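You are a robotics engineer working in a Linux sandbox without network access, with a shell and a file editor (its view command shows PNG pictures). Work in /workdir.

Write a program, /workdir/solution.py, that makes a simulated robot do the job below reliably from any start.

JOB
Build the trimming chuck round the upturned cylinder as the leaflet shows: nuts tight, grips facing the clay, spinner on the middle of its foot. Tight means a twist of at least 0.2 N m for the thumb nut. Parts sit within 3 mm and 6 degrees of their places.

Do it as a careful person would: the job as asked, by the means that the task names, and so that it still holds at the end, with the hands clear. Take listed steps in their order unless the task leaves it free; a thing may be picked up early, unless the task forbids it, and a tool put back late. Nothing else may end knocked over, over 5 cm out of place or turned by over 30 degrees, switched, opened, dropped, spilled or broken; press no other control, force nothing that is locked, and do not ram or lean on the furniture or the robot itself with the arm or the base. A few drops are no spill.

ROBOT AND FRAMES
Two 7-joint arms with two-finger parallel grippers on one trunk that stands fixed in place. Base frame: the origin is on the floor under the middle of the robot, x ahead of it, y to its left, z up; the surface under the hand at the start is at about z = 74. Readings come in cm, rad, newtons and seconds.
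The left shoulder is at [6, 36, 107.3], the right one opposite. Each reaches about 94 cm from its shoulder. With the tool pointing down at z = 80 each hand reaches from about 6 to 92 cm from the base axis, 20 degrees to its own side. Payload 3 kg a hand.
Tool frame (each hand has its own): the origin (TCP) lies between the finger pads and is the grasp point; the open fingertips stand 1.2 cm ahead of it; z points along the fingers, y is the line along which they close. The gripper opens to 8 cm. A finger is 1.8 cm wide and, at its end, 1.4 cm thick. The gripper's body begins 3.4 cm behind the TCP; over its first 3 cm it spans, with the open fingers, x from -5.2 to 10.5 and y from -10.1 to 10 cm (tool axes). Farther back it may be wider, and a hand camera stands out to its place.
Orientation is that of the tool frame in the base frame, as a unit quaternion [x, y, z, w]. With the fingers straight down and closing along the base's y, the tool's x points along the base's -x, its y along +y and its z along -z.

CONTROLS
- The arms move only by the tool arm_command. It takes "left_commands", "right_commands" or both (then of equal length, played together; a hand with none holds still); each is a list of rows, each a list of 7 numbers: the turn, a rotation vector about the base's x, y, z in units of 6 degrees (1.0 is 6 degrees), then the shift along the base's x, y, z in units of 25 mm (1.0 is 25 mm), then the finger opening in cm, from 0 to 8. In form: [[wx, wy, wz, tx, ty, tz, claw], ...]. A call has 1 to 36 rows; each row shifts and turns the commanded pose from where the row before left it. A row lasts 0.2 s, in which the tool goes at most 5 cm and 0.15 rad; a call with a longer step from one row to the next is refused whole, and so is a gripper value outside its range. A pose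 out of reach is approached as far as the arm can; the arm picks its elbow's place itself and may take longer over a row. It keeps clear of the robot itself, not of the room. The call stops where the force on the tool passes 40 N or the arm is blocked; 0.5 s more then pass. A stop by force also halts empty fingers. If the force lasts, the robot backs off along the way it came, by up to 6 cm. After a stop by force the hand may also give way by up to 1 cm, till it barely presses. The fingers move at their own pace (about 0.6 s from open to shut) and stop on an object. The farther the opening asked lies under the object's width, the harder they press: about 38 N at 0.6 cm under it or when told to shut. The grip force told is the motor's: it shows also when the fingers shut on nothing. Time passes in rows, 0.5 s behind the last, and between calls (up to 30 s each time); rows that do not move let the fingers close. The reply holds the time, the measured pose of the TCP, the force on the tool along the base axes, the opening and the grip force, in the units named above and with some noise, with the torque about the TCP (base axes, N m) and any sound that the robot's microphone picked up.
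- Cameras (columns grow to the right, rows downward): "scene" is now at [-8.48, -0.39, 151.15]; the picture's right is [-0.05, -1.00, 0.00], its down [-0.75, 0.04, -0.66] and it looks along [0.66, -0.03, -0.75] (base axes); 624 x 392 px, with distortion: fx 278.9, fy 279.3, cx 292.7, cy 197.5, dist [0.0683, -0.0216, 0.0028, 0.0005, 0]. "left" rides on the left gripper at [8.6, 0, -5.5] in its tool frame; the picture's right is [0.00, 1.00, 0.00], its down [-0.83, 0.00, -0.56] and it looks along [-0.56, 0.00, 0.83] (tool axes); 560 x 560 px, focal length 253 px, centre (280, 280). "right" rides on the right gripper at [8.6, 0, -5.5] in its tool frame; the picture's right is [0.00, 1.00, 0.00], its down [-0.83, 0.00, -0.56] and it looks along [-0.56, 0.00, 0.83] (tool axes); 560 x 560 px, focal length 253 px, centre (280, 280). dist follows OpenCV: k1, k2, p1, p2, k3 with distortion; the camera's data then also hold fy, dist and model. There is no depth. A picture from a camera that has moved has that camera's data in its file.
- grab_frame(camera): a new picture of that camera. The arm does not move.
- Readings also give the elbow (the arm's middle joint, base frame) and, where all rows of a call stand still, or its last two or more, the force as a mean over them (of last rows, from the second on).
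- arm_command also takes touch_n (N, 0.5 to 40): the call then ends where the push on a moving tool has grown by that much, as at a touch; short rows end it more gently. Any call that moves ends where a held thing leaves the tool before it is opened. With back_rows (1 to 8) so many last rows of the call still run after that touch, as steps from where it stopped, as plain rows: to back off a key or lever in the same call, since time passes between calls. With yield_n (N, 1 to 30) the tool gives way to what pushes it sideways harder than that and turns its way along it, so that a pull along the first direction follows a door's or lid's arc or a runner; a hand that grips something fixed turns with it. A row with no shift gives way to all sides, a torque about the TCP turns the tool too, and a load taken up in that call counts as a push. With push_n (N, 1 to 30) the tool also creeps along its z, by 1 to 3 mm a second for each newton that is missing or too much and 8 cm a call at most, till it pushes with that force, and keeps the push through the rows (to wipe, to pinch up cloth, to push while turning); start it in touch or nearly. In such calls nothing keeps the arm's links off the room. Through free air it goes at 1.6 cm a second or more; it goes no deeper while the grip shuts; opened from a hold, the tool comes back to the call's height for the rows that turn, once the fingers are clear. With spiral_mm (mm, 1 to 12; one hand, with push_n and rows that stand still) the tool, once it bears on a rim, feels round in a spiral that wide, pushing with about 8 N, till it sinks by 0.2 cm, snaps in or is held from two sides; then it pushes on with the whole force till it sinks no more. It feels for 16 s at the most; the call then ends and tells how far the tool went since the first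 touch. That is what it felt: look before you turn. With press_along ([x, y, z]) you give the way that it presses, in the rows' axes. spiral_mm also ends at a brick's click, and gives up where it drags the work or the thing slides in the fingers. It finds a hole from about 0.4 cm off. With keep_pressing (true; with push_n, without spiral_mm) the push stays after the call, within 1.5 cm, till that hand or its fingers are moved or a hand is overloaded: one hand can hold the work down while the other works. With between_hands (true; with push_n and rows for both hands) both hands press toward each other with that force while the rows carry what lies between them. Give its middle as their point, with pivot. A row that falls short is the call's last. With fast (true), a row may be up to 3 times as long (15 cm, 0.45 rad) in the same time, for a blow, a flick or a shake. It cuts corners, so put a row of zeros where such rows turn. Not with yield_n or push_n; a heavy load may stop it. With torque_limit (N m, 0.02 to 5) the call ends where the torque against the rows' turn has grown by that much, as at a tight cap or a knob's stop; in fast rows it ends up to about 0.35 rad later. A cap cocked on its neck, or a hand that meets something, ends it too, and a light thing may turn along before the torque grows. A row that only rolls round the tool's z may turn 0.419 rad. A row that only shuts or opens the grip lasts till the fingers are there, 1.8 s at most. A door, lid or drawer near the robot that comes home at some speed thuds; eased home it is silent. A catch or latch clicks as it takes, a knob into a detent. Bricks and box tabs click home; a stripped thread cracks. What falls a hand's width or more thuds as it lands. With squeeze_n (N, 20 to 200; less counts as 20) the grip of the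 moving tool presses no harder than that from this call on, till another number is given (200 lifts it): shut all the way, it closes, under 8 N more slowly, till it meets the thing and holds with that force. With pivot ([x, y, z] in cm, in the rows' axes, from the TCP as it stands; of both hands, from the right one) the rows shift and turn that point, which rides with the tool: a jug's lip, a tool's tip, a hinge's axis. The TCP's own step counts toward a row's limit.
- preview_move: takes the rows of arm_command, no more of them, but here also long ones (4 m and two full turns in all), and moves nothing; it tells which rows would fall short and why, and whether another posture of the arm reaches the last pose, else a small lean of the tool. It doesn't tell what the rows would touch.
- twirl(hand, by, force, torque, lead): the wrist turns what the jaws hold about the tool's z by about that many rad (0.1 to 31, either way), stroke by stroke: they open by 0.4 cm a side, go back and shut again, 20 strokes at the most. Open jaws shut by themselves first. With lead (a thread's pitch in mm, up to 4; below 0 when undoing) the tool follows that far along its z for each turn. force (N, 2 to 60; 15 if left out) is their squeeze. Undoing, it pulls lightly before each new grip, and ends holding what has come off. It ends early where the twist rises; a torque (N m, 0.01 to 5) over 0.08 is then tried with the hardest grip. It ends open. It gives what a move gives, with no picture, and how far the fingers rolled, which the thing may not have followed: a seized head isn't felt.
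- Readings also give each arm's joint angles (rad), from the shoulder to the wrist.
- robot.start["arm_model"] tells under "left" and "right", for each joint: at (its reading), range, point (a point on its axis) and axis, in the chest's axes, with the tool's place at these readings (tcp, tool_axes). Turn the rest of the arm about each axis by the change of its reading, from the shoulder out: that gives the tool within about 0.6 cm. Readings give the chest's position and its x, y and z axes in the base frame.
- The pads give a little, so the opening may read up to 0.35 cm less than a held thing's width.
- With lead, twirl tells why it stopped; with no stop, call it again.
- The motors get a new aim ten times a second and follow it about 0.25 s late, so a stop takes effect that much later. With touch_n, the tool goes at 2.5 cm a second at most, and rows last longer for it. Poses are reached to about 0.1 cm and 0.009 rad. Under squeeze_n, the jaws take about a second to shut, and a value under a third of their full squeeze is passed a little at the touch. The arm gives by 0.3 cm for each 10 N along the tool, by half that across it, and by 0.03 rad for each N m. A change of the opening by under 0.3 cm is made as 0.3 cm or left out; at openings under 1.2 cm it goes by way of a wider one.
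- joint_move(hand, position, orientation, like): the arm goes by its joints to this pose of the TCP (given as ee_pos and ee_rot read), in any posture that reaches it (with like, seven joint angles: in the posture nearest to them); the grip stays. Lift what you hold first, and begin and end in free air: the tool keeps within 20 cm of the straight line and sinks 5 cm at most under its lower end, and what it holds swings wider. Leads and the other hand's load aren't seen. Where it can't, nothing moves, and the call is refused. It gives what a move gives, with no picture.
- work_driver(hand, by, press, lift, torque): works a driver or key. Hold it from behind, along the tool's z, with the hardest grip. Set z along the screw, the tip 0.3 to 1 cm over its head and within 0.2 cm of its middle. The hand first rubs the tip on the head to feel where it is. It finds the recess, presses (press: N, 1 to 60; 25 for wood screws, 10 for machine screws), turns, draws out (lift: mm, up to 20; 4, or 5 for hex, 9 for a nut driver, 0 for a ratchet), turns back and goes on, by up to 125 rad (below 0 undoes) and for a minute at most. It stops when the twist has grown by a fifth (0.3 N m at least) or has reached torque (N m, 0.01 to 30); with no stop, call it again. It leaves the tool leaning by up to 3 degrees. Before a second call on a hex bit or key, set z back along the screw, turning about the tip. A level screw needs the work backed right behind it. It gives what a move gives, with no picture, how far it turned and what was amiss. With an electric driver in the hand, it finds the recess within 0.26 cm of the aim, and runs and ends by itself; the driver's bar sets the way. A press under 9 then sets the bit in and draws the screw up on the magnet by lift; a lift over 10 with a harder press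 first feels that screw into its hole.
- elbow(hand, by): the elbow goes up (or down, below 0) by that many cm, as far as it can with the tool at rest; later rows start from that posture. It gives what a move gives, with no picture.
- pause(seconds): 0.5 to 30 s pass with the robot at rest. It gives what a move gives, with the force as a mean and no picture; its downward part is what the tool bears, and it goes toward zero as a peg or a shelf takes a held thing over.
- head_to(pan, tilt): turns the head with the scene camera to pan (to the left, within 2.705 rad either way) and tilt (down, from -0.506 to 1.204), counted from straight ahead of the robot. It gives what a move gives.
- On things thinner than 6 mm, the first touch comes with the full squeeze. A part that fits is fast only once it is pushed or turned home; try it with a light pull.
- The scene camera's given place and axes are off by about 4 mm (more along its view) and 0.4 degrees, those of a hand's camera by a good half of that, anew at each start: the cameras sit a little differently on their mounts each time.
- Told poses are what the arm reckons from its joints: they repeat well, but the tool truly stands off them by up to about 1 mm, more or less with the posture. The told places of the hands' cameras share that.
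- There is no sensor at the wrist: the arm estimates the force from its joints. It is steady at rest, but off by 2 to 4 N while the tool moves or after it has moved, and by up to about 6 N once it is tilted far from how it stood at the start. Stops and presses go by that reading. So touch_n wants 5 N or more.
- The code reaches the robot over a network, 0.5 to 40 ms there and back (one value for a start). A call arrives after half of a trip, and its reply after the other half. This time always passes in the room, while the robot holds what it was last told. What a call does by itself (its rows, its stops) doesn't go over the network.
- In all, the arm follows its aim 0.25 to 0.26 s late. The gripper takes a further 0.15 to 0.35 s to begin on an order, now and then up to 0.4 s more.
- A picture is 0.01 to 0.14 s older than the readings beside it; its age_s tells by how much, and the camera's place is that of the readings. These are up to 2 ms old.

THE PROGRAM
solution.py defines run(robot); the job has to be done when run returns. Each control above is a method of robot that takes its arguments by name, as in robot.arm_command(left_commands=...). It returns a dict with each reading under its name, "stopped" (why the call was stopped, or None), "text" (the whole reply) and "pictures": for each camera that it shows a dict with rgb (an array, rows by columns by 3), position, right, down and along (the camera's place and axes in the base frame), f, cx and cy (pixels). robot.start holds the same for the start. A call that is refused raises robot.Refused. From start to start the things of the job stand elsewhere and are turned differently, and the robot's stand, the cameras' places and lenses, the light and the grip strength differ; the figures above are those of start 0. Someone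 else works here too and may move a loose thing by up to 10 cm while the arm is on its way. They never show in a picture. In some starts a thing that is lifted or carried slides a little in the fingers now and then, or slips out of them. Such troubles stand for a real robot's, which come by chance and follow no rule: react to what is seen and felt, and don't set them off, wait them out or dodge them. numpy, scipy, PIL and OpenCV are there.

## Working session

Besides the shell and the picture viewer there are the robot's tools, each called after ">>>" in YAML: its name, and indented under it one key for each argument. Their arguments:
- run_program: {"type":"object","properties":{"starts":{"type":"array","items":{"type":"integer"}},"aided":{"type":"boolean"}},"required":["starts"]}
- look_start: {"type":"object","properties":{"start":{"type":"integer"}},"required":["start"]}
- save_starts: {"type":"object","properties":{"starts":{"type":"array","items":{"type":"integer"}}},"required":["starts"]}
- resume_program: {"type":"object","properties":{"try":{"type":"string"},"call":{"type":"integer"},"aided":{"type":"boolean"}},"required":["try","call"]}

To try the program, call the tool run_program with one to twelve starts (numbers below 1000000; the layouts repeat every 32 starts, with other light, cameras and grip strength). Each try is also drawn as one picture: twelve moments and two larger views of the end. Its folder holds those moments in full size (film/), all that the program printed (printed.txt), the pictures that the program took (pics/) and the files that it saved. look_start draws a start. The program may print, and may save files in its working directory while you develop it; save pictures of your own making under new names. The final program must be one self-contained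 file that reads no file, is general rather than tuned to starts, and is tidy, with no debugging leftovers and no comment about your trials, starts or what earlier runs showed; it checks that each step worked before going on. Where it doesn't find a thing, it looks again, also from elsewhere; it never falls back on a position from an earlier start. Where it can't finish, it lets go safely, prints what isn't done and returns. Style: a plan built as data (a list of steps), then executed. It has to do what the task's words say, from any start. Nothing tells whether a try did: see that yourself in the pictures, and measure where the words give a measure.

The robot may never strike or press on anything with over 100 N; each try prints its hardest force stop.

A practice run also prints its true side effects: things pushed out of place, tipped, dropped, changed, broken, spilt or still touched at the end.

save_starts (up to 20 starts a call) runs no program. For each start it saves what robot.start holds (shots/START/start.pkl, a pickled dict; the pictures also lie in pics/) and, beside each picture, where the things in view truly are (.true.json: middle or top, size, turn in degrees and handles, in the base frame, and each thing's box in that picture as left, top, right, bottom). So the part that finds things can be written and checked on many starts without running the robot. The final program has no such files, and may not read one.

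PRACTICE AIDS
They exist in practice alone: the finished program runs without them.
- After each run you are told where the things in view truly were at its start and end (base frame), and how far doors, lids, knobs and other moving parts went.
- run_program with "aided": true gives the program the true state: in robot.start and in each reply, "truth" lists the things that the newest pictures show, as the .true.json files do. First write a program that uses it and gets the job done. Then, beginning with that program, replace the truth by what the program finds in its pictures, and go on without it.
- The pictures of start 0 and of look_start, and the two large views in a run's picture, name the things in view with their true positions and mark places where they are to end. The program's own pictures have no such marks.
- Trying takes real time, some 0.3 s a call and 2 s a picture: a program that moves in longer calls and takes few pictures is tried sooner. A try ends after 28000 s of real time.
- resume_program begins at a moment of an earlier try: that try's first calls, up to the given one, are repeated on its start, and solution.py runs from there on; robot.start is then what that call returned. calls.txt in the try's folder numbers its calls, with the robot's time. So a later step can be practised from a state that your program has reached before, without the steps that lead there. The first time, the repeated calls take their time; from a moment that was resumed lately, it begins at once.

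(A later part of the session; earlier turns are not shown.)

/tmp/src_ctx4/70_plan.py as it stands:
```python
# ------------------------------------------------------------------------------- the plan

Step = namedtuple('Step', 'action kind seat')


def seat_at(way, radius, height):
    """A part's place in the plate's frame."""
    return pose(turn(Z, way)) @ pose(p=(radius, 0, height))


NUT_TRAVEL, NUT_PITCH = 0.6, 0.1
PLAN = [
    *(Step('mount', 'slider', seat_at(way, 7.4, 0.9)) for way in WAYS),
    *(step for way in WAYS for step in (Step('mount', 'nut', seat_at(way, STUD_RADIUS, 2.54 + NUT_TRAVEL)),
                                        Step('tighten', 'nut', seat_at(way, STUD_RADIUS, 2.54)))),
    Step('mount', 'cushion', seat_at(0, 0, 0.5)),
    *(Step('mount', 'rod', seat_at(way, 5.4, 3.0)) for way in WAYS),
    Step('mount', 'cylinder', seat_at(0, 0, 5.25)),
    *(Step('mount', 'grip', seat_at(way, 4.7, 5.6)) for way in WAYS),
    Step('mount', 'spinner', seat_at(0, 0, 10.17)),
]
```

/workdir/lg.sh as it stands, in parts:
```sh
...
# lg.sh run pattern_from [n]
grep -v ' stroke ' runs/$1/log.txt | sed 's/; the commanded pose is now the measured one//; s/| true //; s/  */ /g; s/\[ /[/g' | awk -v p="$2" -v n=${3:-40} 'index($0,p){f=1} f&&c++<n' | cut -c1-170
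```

View /workdir/runs/034_start90/film.png

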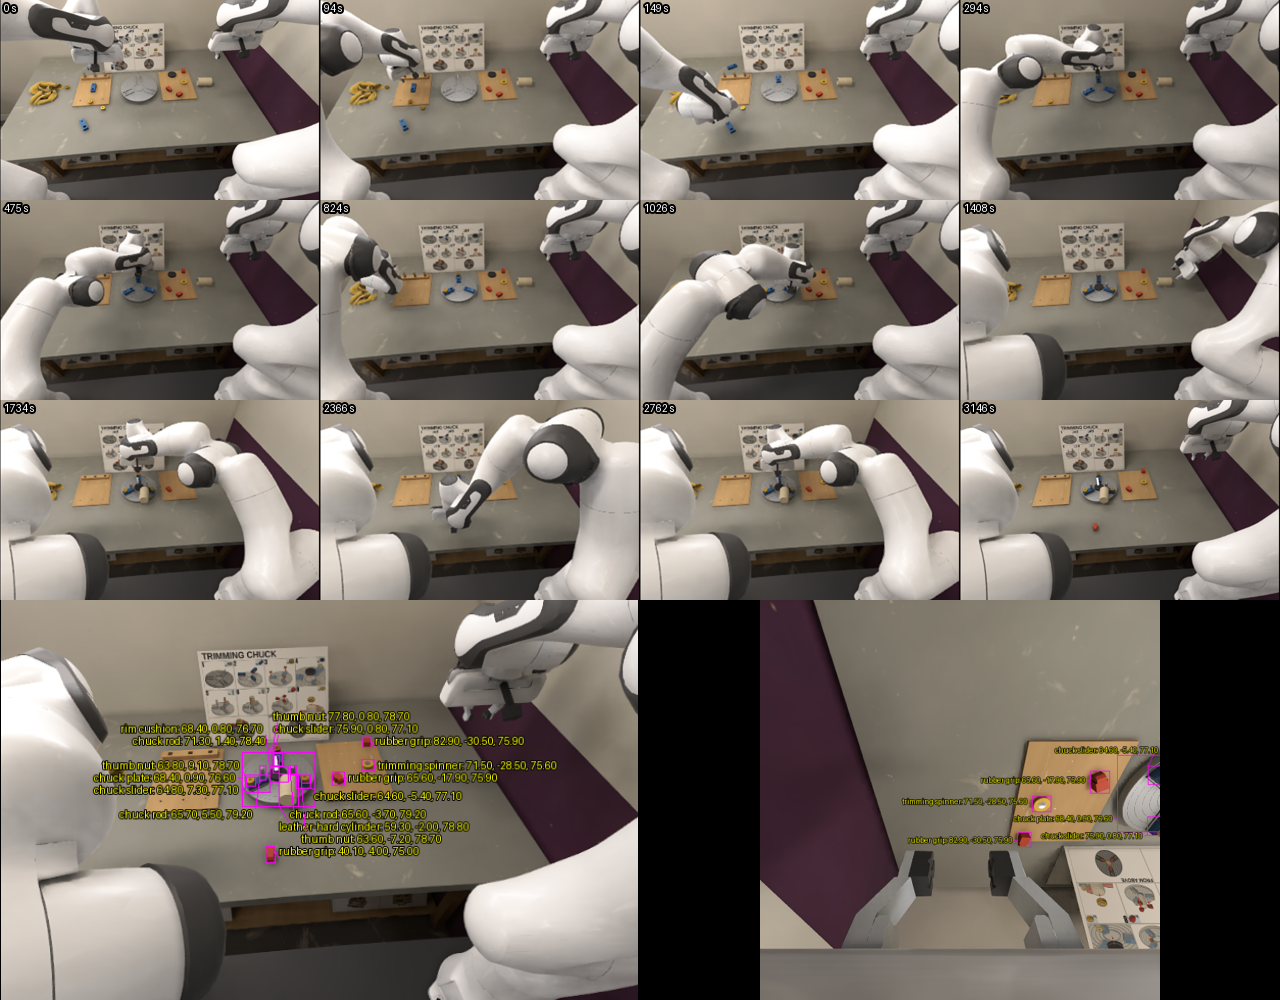

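```bash
cd /workdir && cat src/70_plan.py src/80_job.py
```

```text
# ------------------------------------------------------------------------------- the plan

# A step is the method of Job with that name, and its arguments.
Step = namedtuple('Step', 'name action arguments')
NUT_TRAVEL, NUT_PITCH = 0.6, 0.1


def seat_at(way, radius, height):
    """A part's place in the plate's frame."""
    return pose(turn(Z, way)) @ pose(p=(radius, 0, height))


def mount_step(name, way, radius, height):
    return Step(f'mount a {name}', 'mount', (KINDS[name], seat_at(way, radius, height)))


PLAN = [
    Step('find the parts', 'survey', ()),
    Step('have the plate within reach', 'draw_plate', ()),
    *(mount_step('slider', way, 7.4, 0.9) for way in WAYS),
    *(step for way in WAYS for step in (mount_step('nut', way, STUD_RADIUS, 2.54 + NUT_TRAVEL),
                                        Step('tighten a nut', 'tighten', (seat_at(way, STUD_RADIUS, 2.54),)))),
    mount_step('cushion', 0, 0, 0.5),
    *(mount_step('rod', way, 5.4, 3.0) for way in WAYS),
    mount_step('cylinder', 0, 0, 5.25),
    *(mount_step('grip', way, 4.7, 5.6) for way in WAYS),
    mount_step('spinner', 0, 0, 10.17),
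]
# ------------------------------------------------------------------------------- the work

SURVEY = {'left': [(46, 22, 102), (72, 22, 100), (72, 45, 100), (48, 48, 102)],
          'right': [(46, -5, 102), (70, -8, 100), (72, -35, 100), (46, -35, 102)]}
ELBOW_ROOM = 20
HELD = (0.5, 0.05, 0.5, 1, 10, 1)
SEATED = (0.3, 0.3, 0.05, 1, 1, 10)
SLID = (0.002, 0.002, 0.5, 0.01, 0.01, 0.01)


class Job:
    """Carries out the steps of the plan, checking each and recovering from mishaps."""

    def __init__(self, robot):
        self.robot, self.world = robot, World()
        self.arms = [Arm(robot, 'right'), Arm(robot, 'left')]
        self.planner = Planner(self.world, self.arms)
        self.first_plate, self.lost, self.blocked = None, None, 0
        self.survey_shifts = itertools.cycle([(0, 0, 0), (-4, 4, 3), (-2, -4, -3)])
        self.rest()

    def rest(self):
        reply = self.robot.pause(seconds=0.5)
        for arm in self.arms:
            arm.read(reply)

    def travel(self, arm, goal):
        """Take an arm to a pose, with the other arm out of its way."""
        for other in self.arms:
            if other is not arm:
                self.park(other)
        self.planner.shunned.append(goal)
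        self.move(arm, goal)
        self.planner.shunned.pop()

    def park(self, arm):
        if not close(arm.tool, arm.parking, 2, 10):
            self.move(arm, arm.parking)

    def move(self, arm, goal):
        """Follow a clear way to a pose.  Near a wall go in short stretches, and draw the elbow in if it swings out."""
        poses = self.planner.route(arm, goal)
        while poses:
            if self.world.room(arm.elbow) < ELBOW_ROOM:
                with contextlib.suppress(self.robot.Refused):
                    note('elbow', arm.elbow, self.world.room(arm.elbow))
                    arm.read(self.robot.elbow(hand=arm.name, by=10))
                    note('   now', arm.elbow)
            rows = max(2, int((self.world.room(arm.elbow) - ELBOW_ROOM) / 2) + 2)
            arm.follow(poses[:rows])
            poses = poses[rows:]

    def look_at(self, point, distance, without=(), avoid=(), arms=None):
        """Take a picture of a point from a free place.  Returns the arm and its view."""
        _, tool, arm = min(((*self.planner.lookout(arm, point, distance, without, avoid), arm)
                            for arm in arms or self.arms), key=first)
        if tool is None:
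            raise Trouble('there is no place to look from')
        arm.opening = 8
        self.travel(arm, tool)
        return arm, arm.look()

    # ---- finding things

    def survey(self):
        """Look over the table, calibrate both cameras on the plate, and find all parts."""
        world, views = self.world, []
        elsewhere = next(self.survey_shifts)
        for arm in self.arms:
            arm.go(arm.parking, 4)
        for arm in self.arms:
            for point in SURVEY[arm.name]:
                arm.go(pose(DOWN, np.add(point, elsewhere)), 4)
                views.append(arm.look())
            arm.go(arm.parking, 4)
        world.find_fixtures(views)
        room = world.room(self.arms[0].parking[:3, 3])
        self.arms[0].parking = shifted(self.arms[0].parking, -np.clip(room - 20, 0, 13) * Y)
        for arm in self.arms:
            near = []
            for _ in range(4):
                near.append(self.look_at(world.plate[:3, 3], 14, avoid=[view.tool for view in near], arms=[arm])[1])
            world.set_plate(calibrate(arm.camera, fit(PLATE, world.plate, near, world.clutter(), LEVEL), near))
            views += near
            note('mount', arm.name, arm.camera.mount[:3, 3], rotvec(arm.camera.mount[:3, :3]), T=world.plate)
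        world.find_boards(views)
        self.first_plate = world.plate
        world.parts = [Part(KINDS['rod'], slot) for slot in world.slots]
        for name in ('cylinder', 'slider', 'grip', 'cushion', 'nut', 'spinner'):
            world.search(KINDS[name], views)
        note('survey', len(world.parts))
        return True

    def seek(self, kind, near):
        """Look for the missing parts of a kind: around a point first, then all over the table."""
        middle, views = self.world.plate[:3, 3], []
        everywhere = lattice((44, 66, 88), middle[1] + span(48, 16), [TABLE])
        around = near * [1, 1, 0] + circle(10, TABLE, 4, phase=45)
        for points in ([near], around, *np.array_split(everywhere[np.argsort(norm(everywhere - near))], 3)):
            for point in points:
                point = point * [1, 1, 0] + (self.world.ground(point[None])[0] + 1) * Z
                if min(solid.distance(point) for solid in self.world.walls + [self.world.leaflet]) > 1:
                    with contextlib.suppress(Trouble):
                        views.append(self.look_at(point, 20, avoid=[view.tool for view in views[-1:]])[1])
            if views and not self.world.search(kind, views):
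                return
        if not self.world.loose(kind):
            raise Hopeless(f'no {kind.name} can be found')

    def find_plate_again(self):
        views, middle = [], self.world.plate[:3, 3]
        for _ in range(2):
            views.append(self.look_at(middle, 22, avoid=[view.tool for view in views])[1])
        self.world.find_plate(middle, views)

    def check_on(self, part, views):
        """Measure a loose part anew; if it is gone, look for it and start the step afresh."""
        if not self.world.follow(part, views):
            self.lose(part)

    def lose(self, part):
        self.world.parts.remove(part)
        self.lost = part
        raise Trouble(f'the {part.kind.name} is not where it was')

    # ---- handling parts

    def take(self, part, choose):
        """Look at a part, grasp it as choose() says, and lift it.  Returns the move."""
        arm, view = self.look_at(part.middle, 9, [part])
        views = {arm: [view]}
        self.check_on(part, [view])
        for _ in range(4):
            move = choose()
            if move is None:
                raise Trouble(f'the {part.kind.name} cannot be taken')
            arm, before = move.arm, part.T
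            note('move', part.kind.name, arm.name, move.final, round(move.cost, 1), 'lean', round(lean(move.pick)), move.final and round(lean(move.place)), 'open', move.opening)
            arm.opening = max(move.opening, 6)
            self.travel(arm, backed(move.pick, 5))
            views.setdefault(arm, []).append(arm.look())
            self.check_on(part, views[arm][-2:])
            if close(before, part.T, 0.25, 4):
                break
        pick, held = part.T @ inverse(before) @ move.pick, move.held
        self.planner.shunned.append(pick)
        arm.straddle(pick, move.opening, backed(pick, 4))
        arm.set_fingers(0, squeeze_n=part.kind.squeeze)
        note('gripped', round(arm.width, 2), arm.force)
        if arm.width < 0.3:
            self.lose(part)
        if move.width + 0.35 <= arm.width < move.opening - 0.5 and apart(pick @ held, part.T)[1] > 8:
            held = inverse(pick) @ part.T  # taken askew, it has not turned into line
        elif not -0.6 < arm.width - move.width < 0.35:
            raise Trouble(f'the fingers did not close on the {part.kind.name} as they should')
        self.planner.shunned.pop()
        self.world.parts.remove(part)
        view = arm.look()
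        drift = (inverse(view.tool) @ pick @ held - held)[:3, 3] * [1, 0, 1]
        self.lost, arm.load, arm.load_width = part, Part(part.kind, shifted(held, drift)), arm.width
        self.record_load(arm, view)
        arm.go(raised(arm.tool, 4.5), 1)
        return move

    def record_load(self, arm, view):
        """Note how a part looks that has just been grasped and is known to lie as planned, or nearly."""
        load, screens = arm.load, self.world.screens()
        planned = view.tool @ load.T
        seen = fit(load.kind.shape, planned, [view], screens, HELD, view.tool[:3, :3])
        good, fair = (match(load.kind.shape, T, [view], screens) or -1 for T in (seen, planned))
        note('record', round(good, 2), round(fair, 2), (seen - planned)[:3, 3] @ view.tool[:3, :3], rotvec(seen[:3, :3] @ planned[:3, :3].T) @ view.tool[:3, :3], T=planned)
        if good > load.kind.clear:
            load.seen = inverse(view.tool) @ seen
            load.T = shifted(load.T, (load.seen - load.T)[1, 3] * Y)
            if good > max(fair + 0.2, 0.68) and not close(seen, planned, 0.7, 4):
                load.T = load.seen

    def measure_load(self, arm, view):
        """Follow the load if it has turned in the fingers or slid along them since it was last seen.

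        One picture tells little about the distance, so what looks like a slide across the fingers
        is taken back along the line of sight.
        """
        load, axes = arm.load, view.tool[:3, :3]
        shape, before = load.kind.shape, view.tool @ load.seen
        slides = before[:3, 3] + np.outer(np.arange(0, shape.radius, 0.1), axes[:, 2])
        slid = pose(before[:3, :3], slides[sweep(shape, before[:3, :3], slides, [view]).argmax()])
        guesses = [before] + [fit(shape, T, [view], (), sigma, axes) for T in (before, slid) for sigma in (SLID, HELD)]
        goods = np.array([match(shape, T, [view]) or -1 for T in guesses])
        seen = inverse(view.tool) @ guesses[(goods - [0, 0.08, 0.25, 0.2, 0.33]).argmax()]
        note('load', goods, (seen - load.seen)[:3, 3], rotvec(seen[:3, :3] @ load.seen[:3, :3].T), T=view.tool @ seen @ inverse(load.seen) @ load.T)
        if goods.max() < 0.15 and shape.colour in ('blue', 'red', 'yellow'):
            raise Trouble(f'the {load.kind.name} sits badly in the fingers')
        change, sight = seen @ inverse(load.seen), seen[:3, 3] - CAMERA_MOUNT[:3, 3]
        load.T, load.seen = shifted(change, -sight * change[0, 3] / sight[0]) @ load.T, seen

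    def let_go(self, arm, rise):
        """Open the fingers a little and leave upward.  Returns the part, loose where it was let go."""
        part = Part(arm.load.kind, arm.tool @ arm.load.T)
        self.world.parts.append(part)
        arm.load = self.lost = None
        arm.set_fingers(arm.width + 0.9)
        arm.go(raised(arm.tool, rise), 1)
        return part

    def set_down(self, arm):
        """Put the load on a free spot of the table."""
        kind = arm.load.kind
        self.planner.detours += 1
        place = self.planner.setting_down(arm, arm.load, arm.load.T, arm.width)[1]
        if place is None:
            raise Hopeless(f'there is no place to put the {kind.name} down')
        note('set down', round(lean(place)), place[:3, 3])
        self.travel(arm, raised(place, 4))
        arm.settle(raised(place, 4))
        arm.feel(raised(place, -0.1), 6, 0.3)
        part = self.let_go(arm, 5)
        R = align(kind.lying(part.T)[1], Z) @ part.T[:3, :3]
        part.T = pose(R, [*part.T[:2, 3], TABLE + kind.height(R)])

    def insert(self, arm, move, seat):
        """Bring the load over its seat, measure both, and lower it by touch till it is home."""
        kind, world = arm.load.kind, self.world
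        seat = seat @ kind.turns[apart(world.plate @ seat @ kind.turns, move.place @ move.held)[1].argmin()]
        aside = 0.4 * (kind.shape is GRIP) * (world.plate @ seat)[:3, 0]
        self.travel(arm, shifted(move.place, (kind.travel + 3) * Z + aside))
        for attempt in range(3):
            view = arm.look()
            self.measure_load(arm, view)
            world.refit_plate([view], world.clutter() + kind.shape.at(view.tool @ arm.load.T))
            place = self.aim(kind, seat, [view], kind.shape.at(view.tool @ arm.load.T)) @ inverse(arm.load.T)
            if self.planner.placing(arm, arm.load, arm.load.T, raised(place, kind.gap + 0.3), arm.width) == np.inf:
                raise Trouble(f'the {kind.name} has shifted too far in the fingers')
            above = raised(place, kind.travel + 0.4)
            if arm.feel(shifted(above, aside), 10, 0.5):
                raise Trouble(f'the {kind.name} met something on its way down')
            arm.settle(above)
            end = raised(place, kind.gap or -0.25)
            arm.feel(end, 6)
            note('touch', round(arm.tool[2, 3] - place[2, 3], 2), arm.force, (arm.tool - place)[:2, 3])
            if kind.push > 6:
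                arm.feel(raised(place, -1), kind.push, 0.1)
                note('push', round(arm.tool[2, 3] - place[2, 3], 2), arm.force)
                if 0.12 < arm.tool[2, 3] - place[2, 3] < kind.travel - 0.5:
                    arm.feel(raised(place, -1), kind.push + 7, 0.1)
                    note('push again', round(arm.tool[2, 3] - place[2, 3], 2), arm.force)
            if attempt and arm.tool[2, 3] - place[2, 3] > kind.gap + kind.short < kind.travel:
                arm.play([arm.tool], push_n=max(kind.push, 8), spiral_mm=1 + attempt, press_along=[0, 0, -1])
                arm.feel(shifted(arm.tool, (end - arm.tool)[2, 3] * Z), 6)
                note('spiral', round(arm.tool[2, 3] - place[2, 3], 2), arm.force, (arm.tool - place)[:2, 3])
            if -0.6 < arm.tool[2, 3] - place[2, 3] < kind.gap + kind.short:
                arm.play([raised(arm.tool, 0.025 * max(abs(arm.force[2]) - 3, 0))])
                return
            arm.go(raised(place, kind.travel + 3), 1)
        raise Trouble(f'the {kind.name} does not go in')

    def aim(self, kind, seat, views, screens):
        """Where a part has to go.  For the spinner, the cylinder as the views show it counts most."""
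        goal = self.world.plate @ seat
        if kind.shape is SPINNER:
            cylinder = next(part for part in self.world.parts if part.kind.shape is CYLINDER)
            T = fit(CYLINDER, cylinder.T, views, screens + self.world.screens(cylinder), SEATED, slack=0.3)
            note('cylinder', (T - cylinder.T)[:3, 3], T=T)
            goal[:2, 3] += 0.7 * (T - goal)[:2, 3]
        return goal

    def centre(self, arm, part, seat):
        """The fingers centre a part along one line only: pinch it once more where it stands, across that line."""
        hold = self.planner.pinching(arm, part, arm.tool)
        if hold:
            tool, opening = hold
            self.travel(arm, backed(tool, 4))
            view = arm.look()
            self.world.refit_plate([view], self.world.clutter())
            tool = shifted(tool, (self.aim(part.kind, seat, [view], []) - part.T)[:3, 3] * [1, 1, 0])
            note('centre', ((T := fit(part.kind.shape, part.T, [view], self.world.screens(part), SEATED, slack=0.3)) - self.aim(part.kind, seat, [view], []))[:3, 3] @ tool[:3, :3], T=T)
            arm.straddle(tool, opening, backed(tool, 2))
            arm.set_fingers(0, squeeze_n=20)
            arm.set_fingers(opening)
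            arm.go(raised(arm.tool, 3), 1)

    def is_home(self, part, seat, views):
        """Whether the views show a part on its seat.  If so, it counts as mounted."""
        kind, screens = part.kind, self.world.screens(part)
        self.world.refit_plate(views, self.world.clutter())
        goal = kind.twin(self.aim(kind, seat, views, []), part.T)
        T = fit(kind.shape, goal, views, screens, SEATED, slack=0.3)
        good = match(kind.shape, T, views, screens) or -1
        note('home', kind.name, round(good, 2), (T - goal)[:3, 3], rotvec(T[:3, :3] @ goal[:3, :3].T), T=T)
        leeway = 0.17 if kind.shape is SPINNER else 0.22, 4 if len(kind.turns) < 10 else 20
        home = good > 0.7 * kind.clear and close(T, goal, *leeway)
        part.T, part.seat = T, inverse(self.world.plate) @ T if home else None
        return home

    def clear_way(self, works, keep, near):
        """Move aside a loose part that stands in the way of something; failing that, allow brushing the cloth."""
        def works_without(parts):
            with self.world.lacking(parts):
                return works()

        blockers = sorted((part for part in self.world.loose() if part not in keep),
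                          key=lambda part: min(norm(part.middle - point) for point in near))[:7]
        if works_without(blockers):
            for part in blockers[::-1]:
                if works_without([other for other in blockers if other is not part]):
                    blockers.remove(part)
            for part in filter(self.planner.staging, blockers):
                return self.put_aside(part)
        self.world.cloth, self.planner.shunned, self.blocked = [], [], self.blocked + 1
        raise (Trouble if self.blocked < 4 else Hopeless)('the way is blocked')

    def drag(self, part):
        """Draw a part that no grasp reaches into the open with a fingertip.  Returns whether that can be tried."""
        plan, before = self.planner.dragging(part), part.middle
        if plan is None:
            return False
        arm, opening, tool, shift = plan
        note('drag', arm.name, opening, lean(tool), tool[:3, 1], shift)
        arm.opening = opening
        self.travel(arm, backed(tool, 5))
        self.planner.shunned.append(tool)
        self.check_on(part, [arm.look()])
        if norm(part.middle - before) > 0.7:
            raise Trouble(f'the {part.kind.name} has moved')
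        arm.go(raised(tool, 0.8), 1)
        if not arm.feel(raised(tool, -0.7), 5, 0.1):
            raise Trouble(f'the fingertip missed the {part.kind.name}')
        note('pressed', arm.tool[2, 3] - tool[2, 3], arm.force)
        stroke = arm.glide(arm.tool, shifted(arm.tool, shift), 0.3)
        arm.play([arm.tool] * 4 + stroke, push_n=7, press_along=[0, 0, -1])
        note('dragged', (arm.tool - tool)[:3, 3], arm.force)
        arm.go(raised(arm.tool, 4), 1)
        part.T = shifted(part.T, (arm.tool - tool)[:3, 3] * [1, 1, 0])
        return True

    def put_aside(self, part):
        self.set_down(self.take(part, lambda: self.planner.staging(part)).arm)

    # ---- the steps

    def draw_plate(self):
        """If a stud is hard to reach, draw the plate a little nearer.  Returns whether nothing is left to do."""
        world, planner = self.world, self.planner
        plan = planner.remoteness(world.plate) > EASY_REACH and planner.towing(self.first_plate)
        if not plan:
            return True
        arm, tool, shift, moved = plan
        note('tow', arm.name, tool[:3, 3], shift, planner.remoteness(world.plate), planner.remoteness(moved), T=moved)
        for part in world.loose():
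            if DISC.at(moved).distance(apply(part.T, part.kind.shape.corners)).min() < 1 and planner.staging(part):
                return self.put_aside(part)
        arm.opening, before = 3, world.plate
        self.travel(arm, raised(tool, 5))
        world.refit_plate([arm.look()], world.clutter())
        if arm.feel(shifted(tool, (world.plate - before)[:3, 3]), 8, 0.5):
            raise Trouble('the fingers met something by the stud')
        arm.set_fingers(0, squeeze_n=20)
        note('stud', arm.width, arm.force)
        if not 0.3 < arm.width < 0.9:
            raise Trouble('the fingers missed the stud')
        arm.go(shifted(arm.tool, shift), 0.3)
        note('towed', arm.tool[:3, 3], arm.force)
        arm.set_fingers(3)
        arm.go(raised(arm.tool, 5), 1)
        world.set_plate(moved)
        self.find_plate_again()
        note('found', planner.remoteness(world.plate), T=world.plate)
        return False

    def mount(self, kind, seat):
        """One attempt to put a part of a kind on its seat.  Returns whether it is there."""
        world, planner = self.world, self.planner
        if not world.loose(kind):
            self.seek(kind, world.plate[:3, 3])
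        strays = [part for part in world.loose() if norm((part.T - world.plate)[:2, 3]) < PLATE_RADIUS]
        for part in strays:
            if part.kind is not kind:
                return self.put_aside(part)
        parts = strays or world.loose(kind)
        move = planner.next_move(parts, seat)
        if move is None:
            for part in parts:
                self.check_on(part, [self.look_at(part.middle, 9, [part])[1]])
            move = planner.next_move(parts, seat)
        if move is None and any(map(self.drag, parts)):
            return False
        if move is None:
            return self.clear_way(lambda: any(map(planner.staging, parts)) or any(map(planner.dragging, parts)),
                                  parts, [part.middle for part in parts])
        part = move.part
        if not move.final and planner.detours > 1 and part.upright and part.middle[0] < 55 and not self.blocked:
            return self.clear_way(lambda: planner.mounting(part, seat), [part], [world.plate[:3, 3], part.middle])
        move = self.take(part, lambda: planner.next_move([part], seat))
        if not move.final:
            return self.set_down(move.arm)
        self.insert(move.arm, move, seat)
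        part = self.let_go(move.arm, kind.travel + 3 + 2 * (kind.shape is CYLINDER))
        move.arm.set_fingers(6)
        if kind.shape is SPINNER:
            self.centre(move.arm, part, seat)
        views = [move.arm.look()]
        if not self.is_home(part, seat, views):
            views.append(self.look_at(part.middle, 9, [part], [views[0].tool], [move.arm])[1])
            if not self.is_home(part, seat, views):
                self.check_on(part, views)
        return part.seat is not None

    def gauge(self, arm, nut, seat):
        """Measure how high a nut stands on its stud and how it is turned."""
        world, view = self.world, arm.look()
        world.refit_plate([view], world.clutter())
        heights = (world.plate @ seat)[:3, 3] + np.outer(np.arange(0, 0.8, 0.1), Z)
        good, T = best_fit(NUT, [(R, heights) for R in nut.kind.orientations[0]], [view], world.screens(nut),
                           (0.02, 0.02, 0.5, 0.5, 0.5, 15), 0.2, 3)
        note('gauge', round(good, 2), (T - world.plate @ seat)[:3, 3], T=T)
        if good < nut.kind.clear:
            raise Trouble('the nut is not seen on its stud')
        nut.T = nut.kind.twin(pose(turn(Z, bearing(T[:, 0])), T[:3, 3]), nut.T)
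        nut.seat = inverse(world.plate) @ nut.T

    def turn_nut(self, nut, seat, degrees):
        """Turn a nut with the hardest grip, stroke by stroke.  Returns how far it lagged, up to whole flats."""
        def seated():
            return self.world.plate @ pose(nut.seat[:3, :3], seat[:3, 3])

        def turned(by):
            return seated() @ pose(turn(Z, -by), -NUT_PITCH * by / 360 * Z) @ hold

        if not self.planner.strokes(seated(), degrees):
            self.clear_way(lambda: self.planner.strokes(seated(), degrees), [], [nut.middle])
            raise Trouble('something stood in the way of the nut')
        _, arm, hold, sweep = self.planner.strokes(seated(), degrees)
        note('strokes', arm.name, round(lean(turned(0))), sweep)
        arm.opening = 6
        self.travel(arm, raised(turned(0), 4))
        self.gauge(arm, nut, seat)
        arm.straddle(turned(0), NUT_OPENING, raised(turned(0), 2))
        count = int(np.ceil(degrees / sweep))
        arc = [turned(by) for by in np.linspace(0, degrees / count, int(degrees / count / 8) + 2)]
        for stroke in range(count):
            if stroke:
                arm.follow(arc[-2::-1])
            arm.set_fingers(0, squeeze_n=200)
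            if not 2 < arm.width < 2.8:
                raise Trouble('the fingers missed the nut')
            arm.follow(arc[1:])
            note('stroke', stroke, arm.width, arm.force)
            arm.set_fingers(NUT_OPENING)
        arm.go(raised(arm.tool, 4), 1)
        arm.set_fingers(6)
        before = nut.seat
        self.gauge(arm, nut, seat)
        return (bearing(nut.seat[:, 0]) - bearing(before[:, 0]) + degrees) % 36

    def tighten(self, seat):
        """One attempt to screw a nut down.  Returns whether it is tight.

        The hardest grip slips over the nut's corners at about 0.4 N m, so a nut that is down and
        stays behind in a last short stroke is tight.
        """
        mounted = [part for part in self.world.parts if part.seat is not None]
        nut = next((part for part in mounted if close(part.seat, seat, 1, 181)), None)
        if nut is None:
            self.mount(KINDS['nut'], raised(seat, NUT_TRAVEL))
            return False
        self.turn_nut(nut, seat, 360 * (max((nut.seat - seat)[2, 3], 0) / NUT_PITCH + 0.5))
        slack = (nut.seat - seat)[2, 3]
        if slack > NUT_TRAVEL - 0.1:
            nut.seat = None
            raise Trouble('the nut has not caught the thread')
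        if slack > 0.12:
            return False
        lag = self.turn_nut(nut, seat, 24)
        note('lag', round(lag))
        return 12 < lag < 30

    def recover(self, trouble):
        """Get the hands free and the picture of the table right again after a mishap."""
        self.rest()
        for arm in self.arms:
            if arm.load and arm.width < 0.6 * arm.load_width:
                self.lost.T, arm.load = arm.tool @ arm.load.T, None
            if not arm.load and arm.opening == 0:
                arm.set_fingers(arm.width + 1)
            if arm.tool[2, 3] < 90:
                arm.play(arm.glide(arm.tool, raised(backed(arm.tool, 1), 5), 1))
            if arm.load:
                self.set_down(arm)
        if isinstance(trouble, Moved):
            self.find_plate_again()
        if self.lost:
            self.seek(self.lost.kind, self.lost.middle)
            self.lost = None

    def carry_out(self, step):
        """Attempt a step till it is done."""
        action, trouble = getattr(self, step.action), None
        self.planner.shunned, self.planner.detours, self.blocked = [], 0, 0
        for _ in range(24):
            try:
                if trouble:
                    self.recover(trouble)
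                trouble = None
                if action(*step.arguments):
                    return
            except (Trouble, self.robot.Refused) as error:
                print(f'{step.name}: {error}')
                trouble = error
        raise Hopeless('too many attempts')

    def withdraw(self):
        """Let go of anything held and park both hands."""
        for _ in range(3):
            with contextlib.suppress(Trouble, Hopeless, self.robot.Refused):
                self.lost = None
                if any(arm.load or arm.opening == 0 for arm in self.arms):
                    self.recover(None)
                for arm in self.arms:
                    self.park(arm)
                return
        for arm in self.arms:
            with contextlib.suppress(Trouble, self.robot.Refused):
                if arm.load:
                    arm.feel(raised(arm.tool, TABLE - arm.tool[2, 3]), 6, 0.4)
                    self.let_go(arm, 10)


def run(robot):
    job, steps = Job(robot), list(PLAN)
    try:
        while steps:
            job.carry_out(steps[0])
            steps.pop(0)
    except Exception as error:
        note('EXC', traceback.format_exc()[-1500:])
        print(f'Stopped: {error}.  Not done: ' + ', '.join(step.name for step in steps))
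    job.withdraw()
```

```bash
cd /workdir && sed -n 186,340p runs/034_start90/log.txt | sed 's/; the commanded pose is now the measured one//; s/| true //; s/  */ /g; s/\[ /[/g' | cut -c1-190
```

```text
[1135s c548 p76] ===== mount a cushion 0 
[1148s c552 p77] follow cushion 0.77 0.16 4.31 | at [79.85 -22.16 75.44] yaw -0 tilt 0
[1148s c552 p77] move cushion right True 1.9 lean 0 0 open 7.56 
[1151s c554 p78] follow cushion 0.73 0.02 0.03 | at [79.83 -22.17 75.44] yaw -0 tilt 0
[1162s c563 p78] gripped 5.4 [0.9 3.5 -2.5] 
[1162s c564 p79] record 0.76 0.09 [-0.21 -0.01 0.12] [0.1 -2.04 0. ] | at [79.83 -22.18 75.44] yaw -0 tilt 0
[1168s c568 p80] load [0.76 0.75 0.77 0.75 0.78] [0. 0. 0.] [-0. 0. -0.] | at [68.44 0.83 80.38] yaw -1 tilt 0
[1168s c568 p80] plate 0.8 0.17 0.35 
[1173s c571 p80] touch 0.32 [0. 2.4 -0.1] [0.04 -0.01] 
[1178s c576 p81] plate 0.89 0.02 0.02 
[1178s c576 p81] home cushion 0.59 [0.03 0.01 -0. ] [-0.11 -0.72 1.01] | at [68.31 0.91 76.7 ] yaw 0 tilt 1
[1178s c576 p81] ===== mount a rod 0 
[1186s c580 p82] follow rod 0.81 0.19 0.26 | at [81. 36.09 77.91] yaw 0 tilt 0
[1186s c580 p82] move rod left True 0.5 lean 0 0 open 3.0 
[1188s c582 p83] follow rod 0.84 0.01 0.1 | at [81. 36.1 77.91] yaw 0 tilt 0
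[1199s c591 p83] gripped 1.18 [-0.4 -0.8 -0.1] 
[1199s c592 p84] record 0.61 0.37 [0.09 0.02 -0.02] [0.36 1.06 0.09] | at [81. 36.11 77.91] yaw 0 tilt 0
[1204s c595 p85] load [0.69 0.7 0.68 0.7 0.68] [0. -0. 0.] [0. -0. 0.] | at [73.73 0.78 83.93] yaw -1 tilt 0
[1204s c595 p85] plate 0.97 0.16 0.38 
[1212s c600 p85] touch 0.01 [-0.3 0.1 0.3] [0.06 0. ] 
[1217s c605 p86] plate 1.0 0.03 0.07 
[1217s c605 p86] home rod 0.57 [0.05 -0.03 0.01] [0.09 -0.17 0.81] | at [73.9 0.83 79.25] yaw -0 tilt 0
[1217s c605 p86] ===== mount a rod 120 
[1220s c607 p87] follow rod 0.77 0.22 0.22 | at [81.1 23.11 77.86] yaw 0 tilt 0
[1220s c607 p87] move rod left True 0.5 lean 0 0 open 3.0 
[1222s c609 p88] follow rod 0.7 0.02 0.33 | at [81.09 23.09 77.86] yaw 0 tilt 0
[1232s c618 p88] gripped 1.15 [0.8 0.6 -1. ] 
[1232s c619 p89] record 0.45 0.13 [0.12 0.03 -0.09] [-0.01 0.23 0.1 ] | at [81.09 23.06 77.86] yaw 0 tilt 0
[1237s c622 p90] load [0.6 0.6 0.68 0.6 0.68] [-0. 0. 0.] [-0. -0. -0.] | at [65.81 5.68 83.95] yaw 29 tilt 0
[1237s c622 p90] plate 0.91 0.04 0.07 
[1245s c627 p90] touch -0.05 [2. 0.7 3.7] [0.06 0.01] 
[1250s c632 p91] plate 0.87 0.04 0.04 
[1250s c632 p91] home rod 0.47 [0.13 -0. 0.01] [-0.09 0.05 -0.96] | at [65.92 5.67 79.23] yaw 28 tilt 0
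[1250s c632 p91] ===== mount a rod -120 
[1254s c634 p92] follow rod 0.8 0.21 0.1 | at [81.04 29.61 77.88] yaw 0 tilt 0
[1254s c634 p92] move rod left True 0.7 lean 0 0 open 3.0 
[1255s c636 p93] follow rod 0.7 0.0 0.2 | at [81.04 29.61 77.88] yaw 0 tilt 0
[1265s c645 p93] gripped 1.18 [0.5 -0.4 0.2] 
[1265s c646 p94] record 0.56 0.12 [0.11 0.03 -0.07] [0.14 0.59 0.09] | at [81.04 29.55 77.88] yaw -0 tilt 0
[1269s c648 p94] SOUND heard thud 
[1269s c648 p94] STOP stopped in row 9 (left hand): the held thing left the tool 
[1269s c648 p94] !!! mount a rod: the left arm did not get there: stopped in row 9 (left hand): the held thing left the tool 
[1280s c654 p96] follow rod 0.76 0.1 0.11 | at [71.44 15.92 74.6 ] yaw 58 tilt 90
[1280s c654 p96] move rod left False 12.3 lean 0 False open 2.1 
[1282s c656 p97] follow rod 0.62 0.01 0.05 | at [71.44 15.91 74.6 ] yaw 58 tilt 90
[1292s c665 p97] gripped 1.13 [-0.5 0.1 -1.1] 
[1292s c666 p98] record 0.59 0.15 [0.01 0.04 -0.02] [0.14 -0.19 0.48] | at [71.46 15.95 74.6 ] yaw 58 tilt 90
[1294s c667 p98] set down 0 [41.73 2.95 75.62] 
[1315s c676 p99] follow rod 0.87 0.04 0.2 | at [39.96 3.91 74.6 ] yaw 60 tilt 90
[1315s c676 p99] move rod left False 10.5 lean 32 False open 3.0 
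[1325s c678 p100] follow rod 0.65 0.01 0.12 | at [39.97 3.91 74.6 ] yaw 60 tilt 90
[1336s c687 p100] gripped 1.15 [0.3 -0.3 -0.3] 
[1336s c688 p101] record 0.52 -0.64 [-0.02 0.02 -0.08] [0.18 0.21 0.26] | at [39.99 3.94 74.6 ] yaw 60 tilt 90
[1338s c689 p101] set down 57 [40.92 3.45 78.99] 
[1355s c698 p102] follow rod 0.89 0.2 0.38 | at [40.14 3.81 77. ] yaw 60 tilt 180
[1355s c698 p102] move rod left True 0.7 lean 0 0 open 3.0 
[1356s c700 p103] follow rod 0.81 0.01 0.03 | at [40.15 3.81 77. ] yaw 60 tilt 180
[1367s c709 p103] gripped 1.15 [0.6 -0.2 -0.2] 
[1367s c710 p104] record 0.59 0.27 [-0.01 0.03 -0.02] [0.01 -0.15 0.11] | at [40.14 3.8 77. ] yaw 60 tilt 179
[1374s c713 p105] load [0.54 0.53 0.53 0.33 0.32] [0. 0. 0.] [-0. 0. -0.] | at [65.64 -3.72 84.17] yaw -31 tilt 180
[1374s c713 p105] plate 0.93 0.05 0.26 
[1382s c718 p105] touch -0.07 [-0.2 0. 3.5] [-0.05 -0.01] 
[1387s c723 p106] plate 0.91 0.05 0.02 
[1387s c723 p106] home rod 0.74 [0. 0.03 0.01] [-0.06 0.06 0.41] | at [65.69 -3.71 79.27] yaw -31 tilt 180
[1387s c723 p106] ===== mount a cylinder 0 
[1394s c726 p107] follow cylinder 0.52 0.1 179.88 | at [69.63 -41.16 76.69] yaw -4 tilt 90
[1394s c726 p107] move cylinder right False 8.8 lean 32 False open 7.2 
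[1398s c728 p107] elbow [27.71 -47.51 128.89] 19.49 
[1399s c729 p107] now [28.1 -45.19 129.5 ] 
[1401s c731 p107] elbow [27.38 -49.1 128.2 ] 17.9 
[1402s c732 p107] now [27.71 -47.69 128.7 ] 
[1403s c733 p107] elbow [27.4 -49.51 127.89] 17.49 
[1404s c734 p107] now [28.11 -46.99 128.71] 
[1405s c735 p107] elbow [27.81 -48.8 127.89] 18.2 
[1406s c736 p107] now [28.5 -46.6 128.5] 
[1407s c737 p107] elbow [29.5 -47.99 126.6 ] 19.01 
[1408s c738 p107] now [29.5 -47.99 126.6 ] 
[1409s c740 p108] follow cylinder 0.53 0.06 0.41 | at [69.67 -41.15 76.65] yaw 176 tilt 90
[1417s c746 p108] gripped 5.33 [0.1 3.3 -0.7] 
[1417s c747 p109] record 0.55 0.27 [0.33 -0.01 0.5 ] [-0.05 8.7 -0.06] | at [69.68 -41.15 76.65] yaw 175 tilt 90
[1419s c748 p109] set down 57 [40.1 4.19 80.94] 
[1419s c748 p109] elbow [30.49 -47.81 125.42] 19.19 
[1420s c749 p109] now [30.49 -47.81 125.42] 
[1441s c763 p110] follow cylinder 0.65 0.11 1.86 | at [39.98 3.89 78.25] yaw -152 tilt 0
[1441s c763 p110] move cylinder right True 0.4 lean 0 0 open 7.2 
[1443s c765 p111] follow cylinder 0.56 0.03 4.06 | at [39.97 3.87 78.24] yaw 2 tilt 0
[1443s c765 p111] move cylinder right True 0.4 lean 0 0 open 7.2 
[1444s c767 p112] follow cylinder 0.57 0.01 0.3 | at [39.96 3.86 78.24] yaw -148 tilt 0
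[1456s c776 p112] gripped 5.3 [1.9 2.7 -2.8] 
[1456s c777 p113] record 0.43 0.19 [-0.07 -0.02 0.06] [0.17 0.19 -0. ] | at [39.98 3.85 78.24] yaw -148 tilt 0
[1461s c781 p114] load [0.48 0.48 0.49 0.48 0.49] [-0. -0. -0.] [0. 0. -0.] | at [68.45 0.8 84.58] yaw -151 tilt 0
[1461s c781 p114] plate 0.82 0.19 0.36 
[1468s c786 p114] touch -0.0 [3.2 4.2 2.2] [0.05 0.03] 
[1473s c791 p115] plate 0.86 0.01 0.05 
[1473s c791 p115] home cylinder 0.62 [0.07 0.05 -0. ] [-0.1 0.02 -0.74] | at [68.39 0.92 81.42] yaw -152 tilt 0
[1473s c791 p115] ===== mount a grip 0 
[1476s c793 p116] follow grip 1.09 0.15 0.17 | at [60.73 -23.72 75.97] yaw 118 tilt 0
[1476s c793 p116] move grip right True 0.7 lean 0 0 open 4.2 
[1480s c796 p117] follow grip 0.81 0.2 0.33 | at [60.78 -23.62 75.8 ] yaw 118 tilt 0
[1493s c805 p117] gripped 2.26 [-0.9 1.2 -3.2] 
[1493s c806 p118] record 0.89 0.55 [-0.16 -0.01 0.09] [0.04 -1.68 -0.02] | at [60.8 -23.61 75.8 ] yaw 118 tilt 0
[1501s c811 p119] load [0.08 0.5 1.02 0.5 0.82] [-0.32 -0.01 0.21] [0.01 4.39 -0.15] | at [73.78 0.72 85.99] yaw -1 tilt 4
[1501s c811 p119] plate 0.83 0.05 0.12 
[1508s c816 p119] touch 1.4 [0.9 1.6 -0.9] [0.04 0.03] 
[1513s c817 p119] push 0.61 [-0.4 2.7 1.1] 
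[1517s c818 p119] push again 0.31 [-4.6 -0.9 18. ] 
[1519s c820 p120] load [0.45 0.44 0.39 0.44 0.38] [0. -0. -0.] [0. -0. 0.] | at [72.95 0.69 85.01] yaw -1 tilt 0
[1519s c820 p120] plate 0.67 0.04 0.04 
[1525s c825 p120] touch 1.9 [1.9 4.4 0.2] [0.03 0.02] 
[1529s c826 p120] push 1.89 [2.5 3.8 1.2] 
[1547s c828 p120] spiral 1.89 [-1.1 3.4 -0.6] [0.03 -0.03] 
[1548s c830 p121] load [0.43 0.33 1.12 0.33 1.12] [0.5 0. -0.11] [-0.09 -6.09 0.02] | at [72.42 0.68 86.16] yaw -1 tilt 6
[1548s c830 p121] plate 0.68 0.01 0.04 
[1550s c831 p121] !!! mount a grip: the grip met something on its way down 
[1553s c833 p121] set down 0 [40.66 4.01 76.02] 
[1567s c842 p122] follow grip 1.02 0.02 0.09 | at [39.98 3.94 74.98] yaw 0 tilt 0
[1567s c842 p122] move grip right True 0.7 lean 0 0 open 4.2 
[1569s c844 p123] follow grip 0.98 0.01 0.03 | at [39.99 3.93 74.98] yaw 0 tilt 0
[1581s c853 p123] gripped 2.26 [1.5 5.3 -0.5] 
[1581s c854 p124] record 0.9 0.62 [-0.26 -0.01 0.15] [-0.3 -0.9 -0.08] | at [39.99 3.97 74.98] yaw 0 tilt 0
[1586s c857 p125] load [0.83 0.9 0.96 0.89 0.96] [0. 0. 0.] [-0. -0. 0.] | at [73.36 0.91 86.32] yaw -1 tilt 1
[1586s c857 p125] plate 0.82 0.03 0.03 
[1588s c858 p125] !!! mount a grip: the grip met something on its way down 
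[1591s c860 p125] set down 3 [40.72 4.01 75.76] 
[1606s c869 p126] follow grip 1.12 0.01 0.26 | at [39.94 3.97 74.98] yaw 0 tilt 0
[1606s c869 p126] move grip right True 0.7 lean 0 0 open 4.2 
[1607s c871 p127] follow grip 0.96 0.04 0.07 | at [39.97 3.99 74.98] yaw 0 tilt 0
[1618s c880 p127] gripped 2.26 [1.4 2.8 -1.9] 
[1618s c881 p128] record 0.86 0.4 [-0.33 -0.02 0.16] [-0.03 -0.22 0.06] | at [39.97 3.97 74.99] yaw 1 tilt 0
[1624s c884 p129] load [0.67 0.65 0.91 0.65 0.91] [-0. -0. 0.] [-0. 0. -0.] | at [73.36 0.81 86.16] yaw -1 tilt 0
[1624s c884 p129] plate 0.83 0.01 0.06 
[1626s c885 p129] !!! mount a grip: the grip met something on its way down 
[1629s c887 p129] set down 0 [40.76 4.02 75.72] 
[1643s c896 p130] follow grip 1.12 0.07 0.22 | at [40.07 4.01 74.98] yaw 0 tilt 0
[1643s c896 p130] move grip right True 0.7 lean 0 0 open 4.2 
[1645s c898 p131] follow grip 1.08 0.02 0.13 | at [40.05 4. 74.98] yaw 0 tilt 0
[1656s c907 p131] gripped 2.26 [0.3 2.8 -1.4] 
[1656s c908 p132] record 0.94 0.4 [-0.26 -0.02 0.13] [0.04 -2.62 -0.14] | at [40.05 4.04 74.98] yaw 0 tilt 0
[1661s c911 p133] load [0.71 0.72 0.8 0.72 0.8 ] [-0. -0. 0.] [-0. -0. 0.] | at [73.35 0.75 86.24] yaw -1 tilt 1
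[1661s c911 p133] plate 0.81 0.01 0.06 
[1668s c916 p133] touch 0.42 [0.7 2.3 -2.7] [-0.02 -0.02] 
[1672s c917 p133] push -0.96 [1.1 3.4 -0.6] 
[1674s c919 p134] load [0.74 0.73 0.82 0.73 0.82] [-0. 0. -0.] [-0. 0. 0.] | at [72.99 0.76 86.19] yaw -1 tilt 0
[1674s c919 p134] plate 0.72 0.01 0.05 
[1682s c924 p134] touch -0.16 [0.5 1.9 -2.3] [-0.05 0.05] 
[1684s c925 p134] push -0.98 [2.9 3.2 -1.1] 
[1686s c927 p135] load [0.77 0.77 0.8 0.77 0.8 ] [0. -0. 0.] [-0. 0. -0.] | at [72.97 0.87 86.22] yaw -1 tilt 0
[1686s c927 p135] plate 0.75 0.03 0.05 
[1694s c932 p135] touch -0.24 [2.8 2.9 -1.8] [-0.01 -0.01] 
[1696s c933 p135] push -1.01 [1.3 3.2 -2.3] 
[1698s c934 p135] !!! mount a grip: the grip does not go in 
[1701s c936 p135] set down 3 [40.69 4.02 75.74] 
[1715s c945 p136] follow grip 1.09 0.05 0.26 | at [40.01 4.02 74.98] yaw 0 tilt 0
[1715s c945 p136] move grip right True 0.7 lean 0 0 open 4.2 
[1718s c947 p137] follow grip 1.06 0.01 0.02 | at [40.01 4.01 74.98] yaw 1 tilt 0
```

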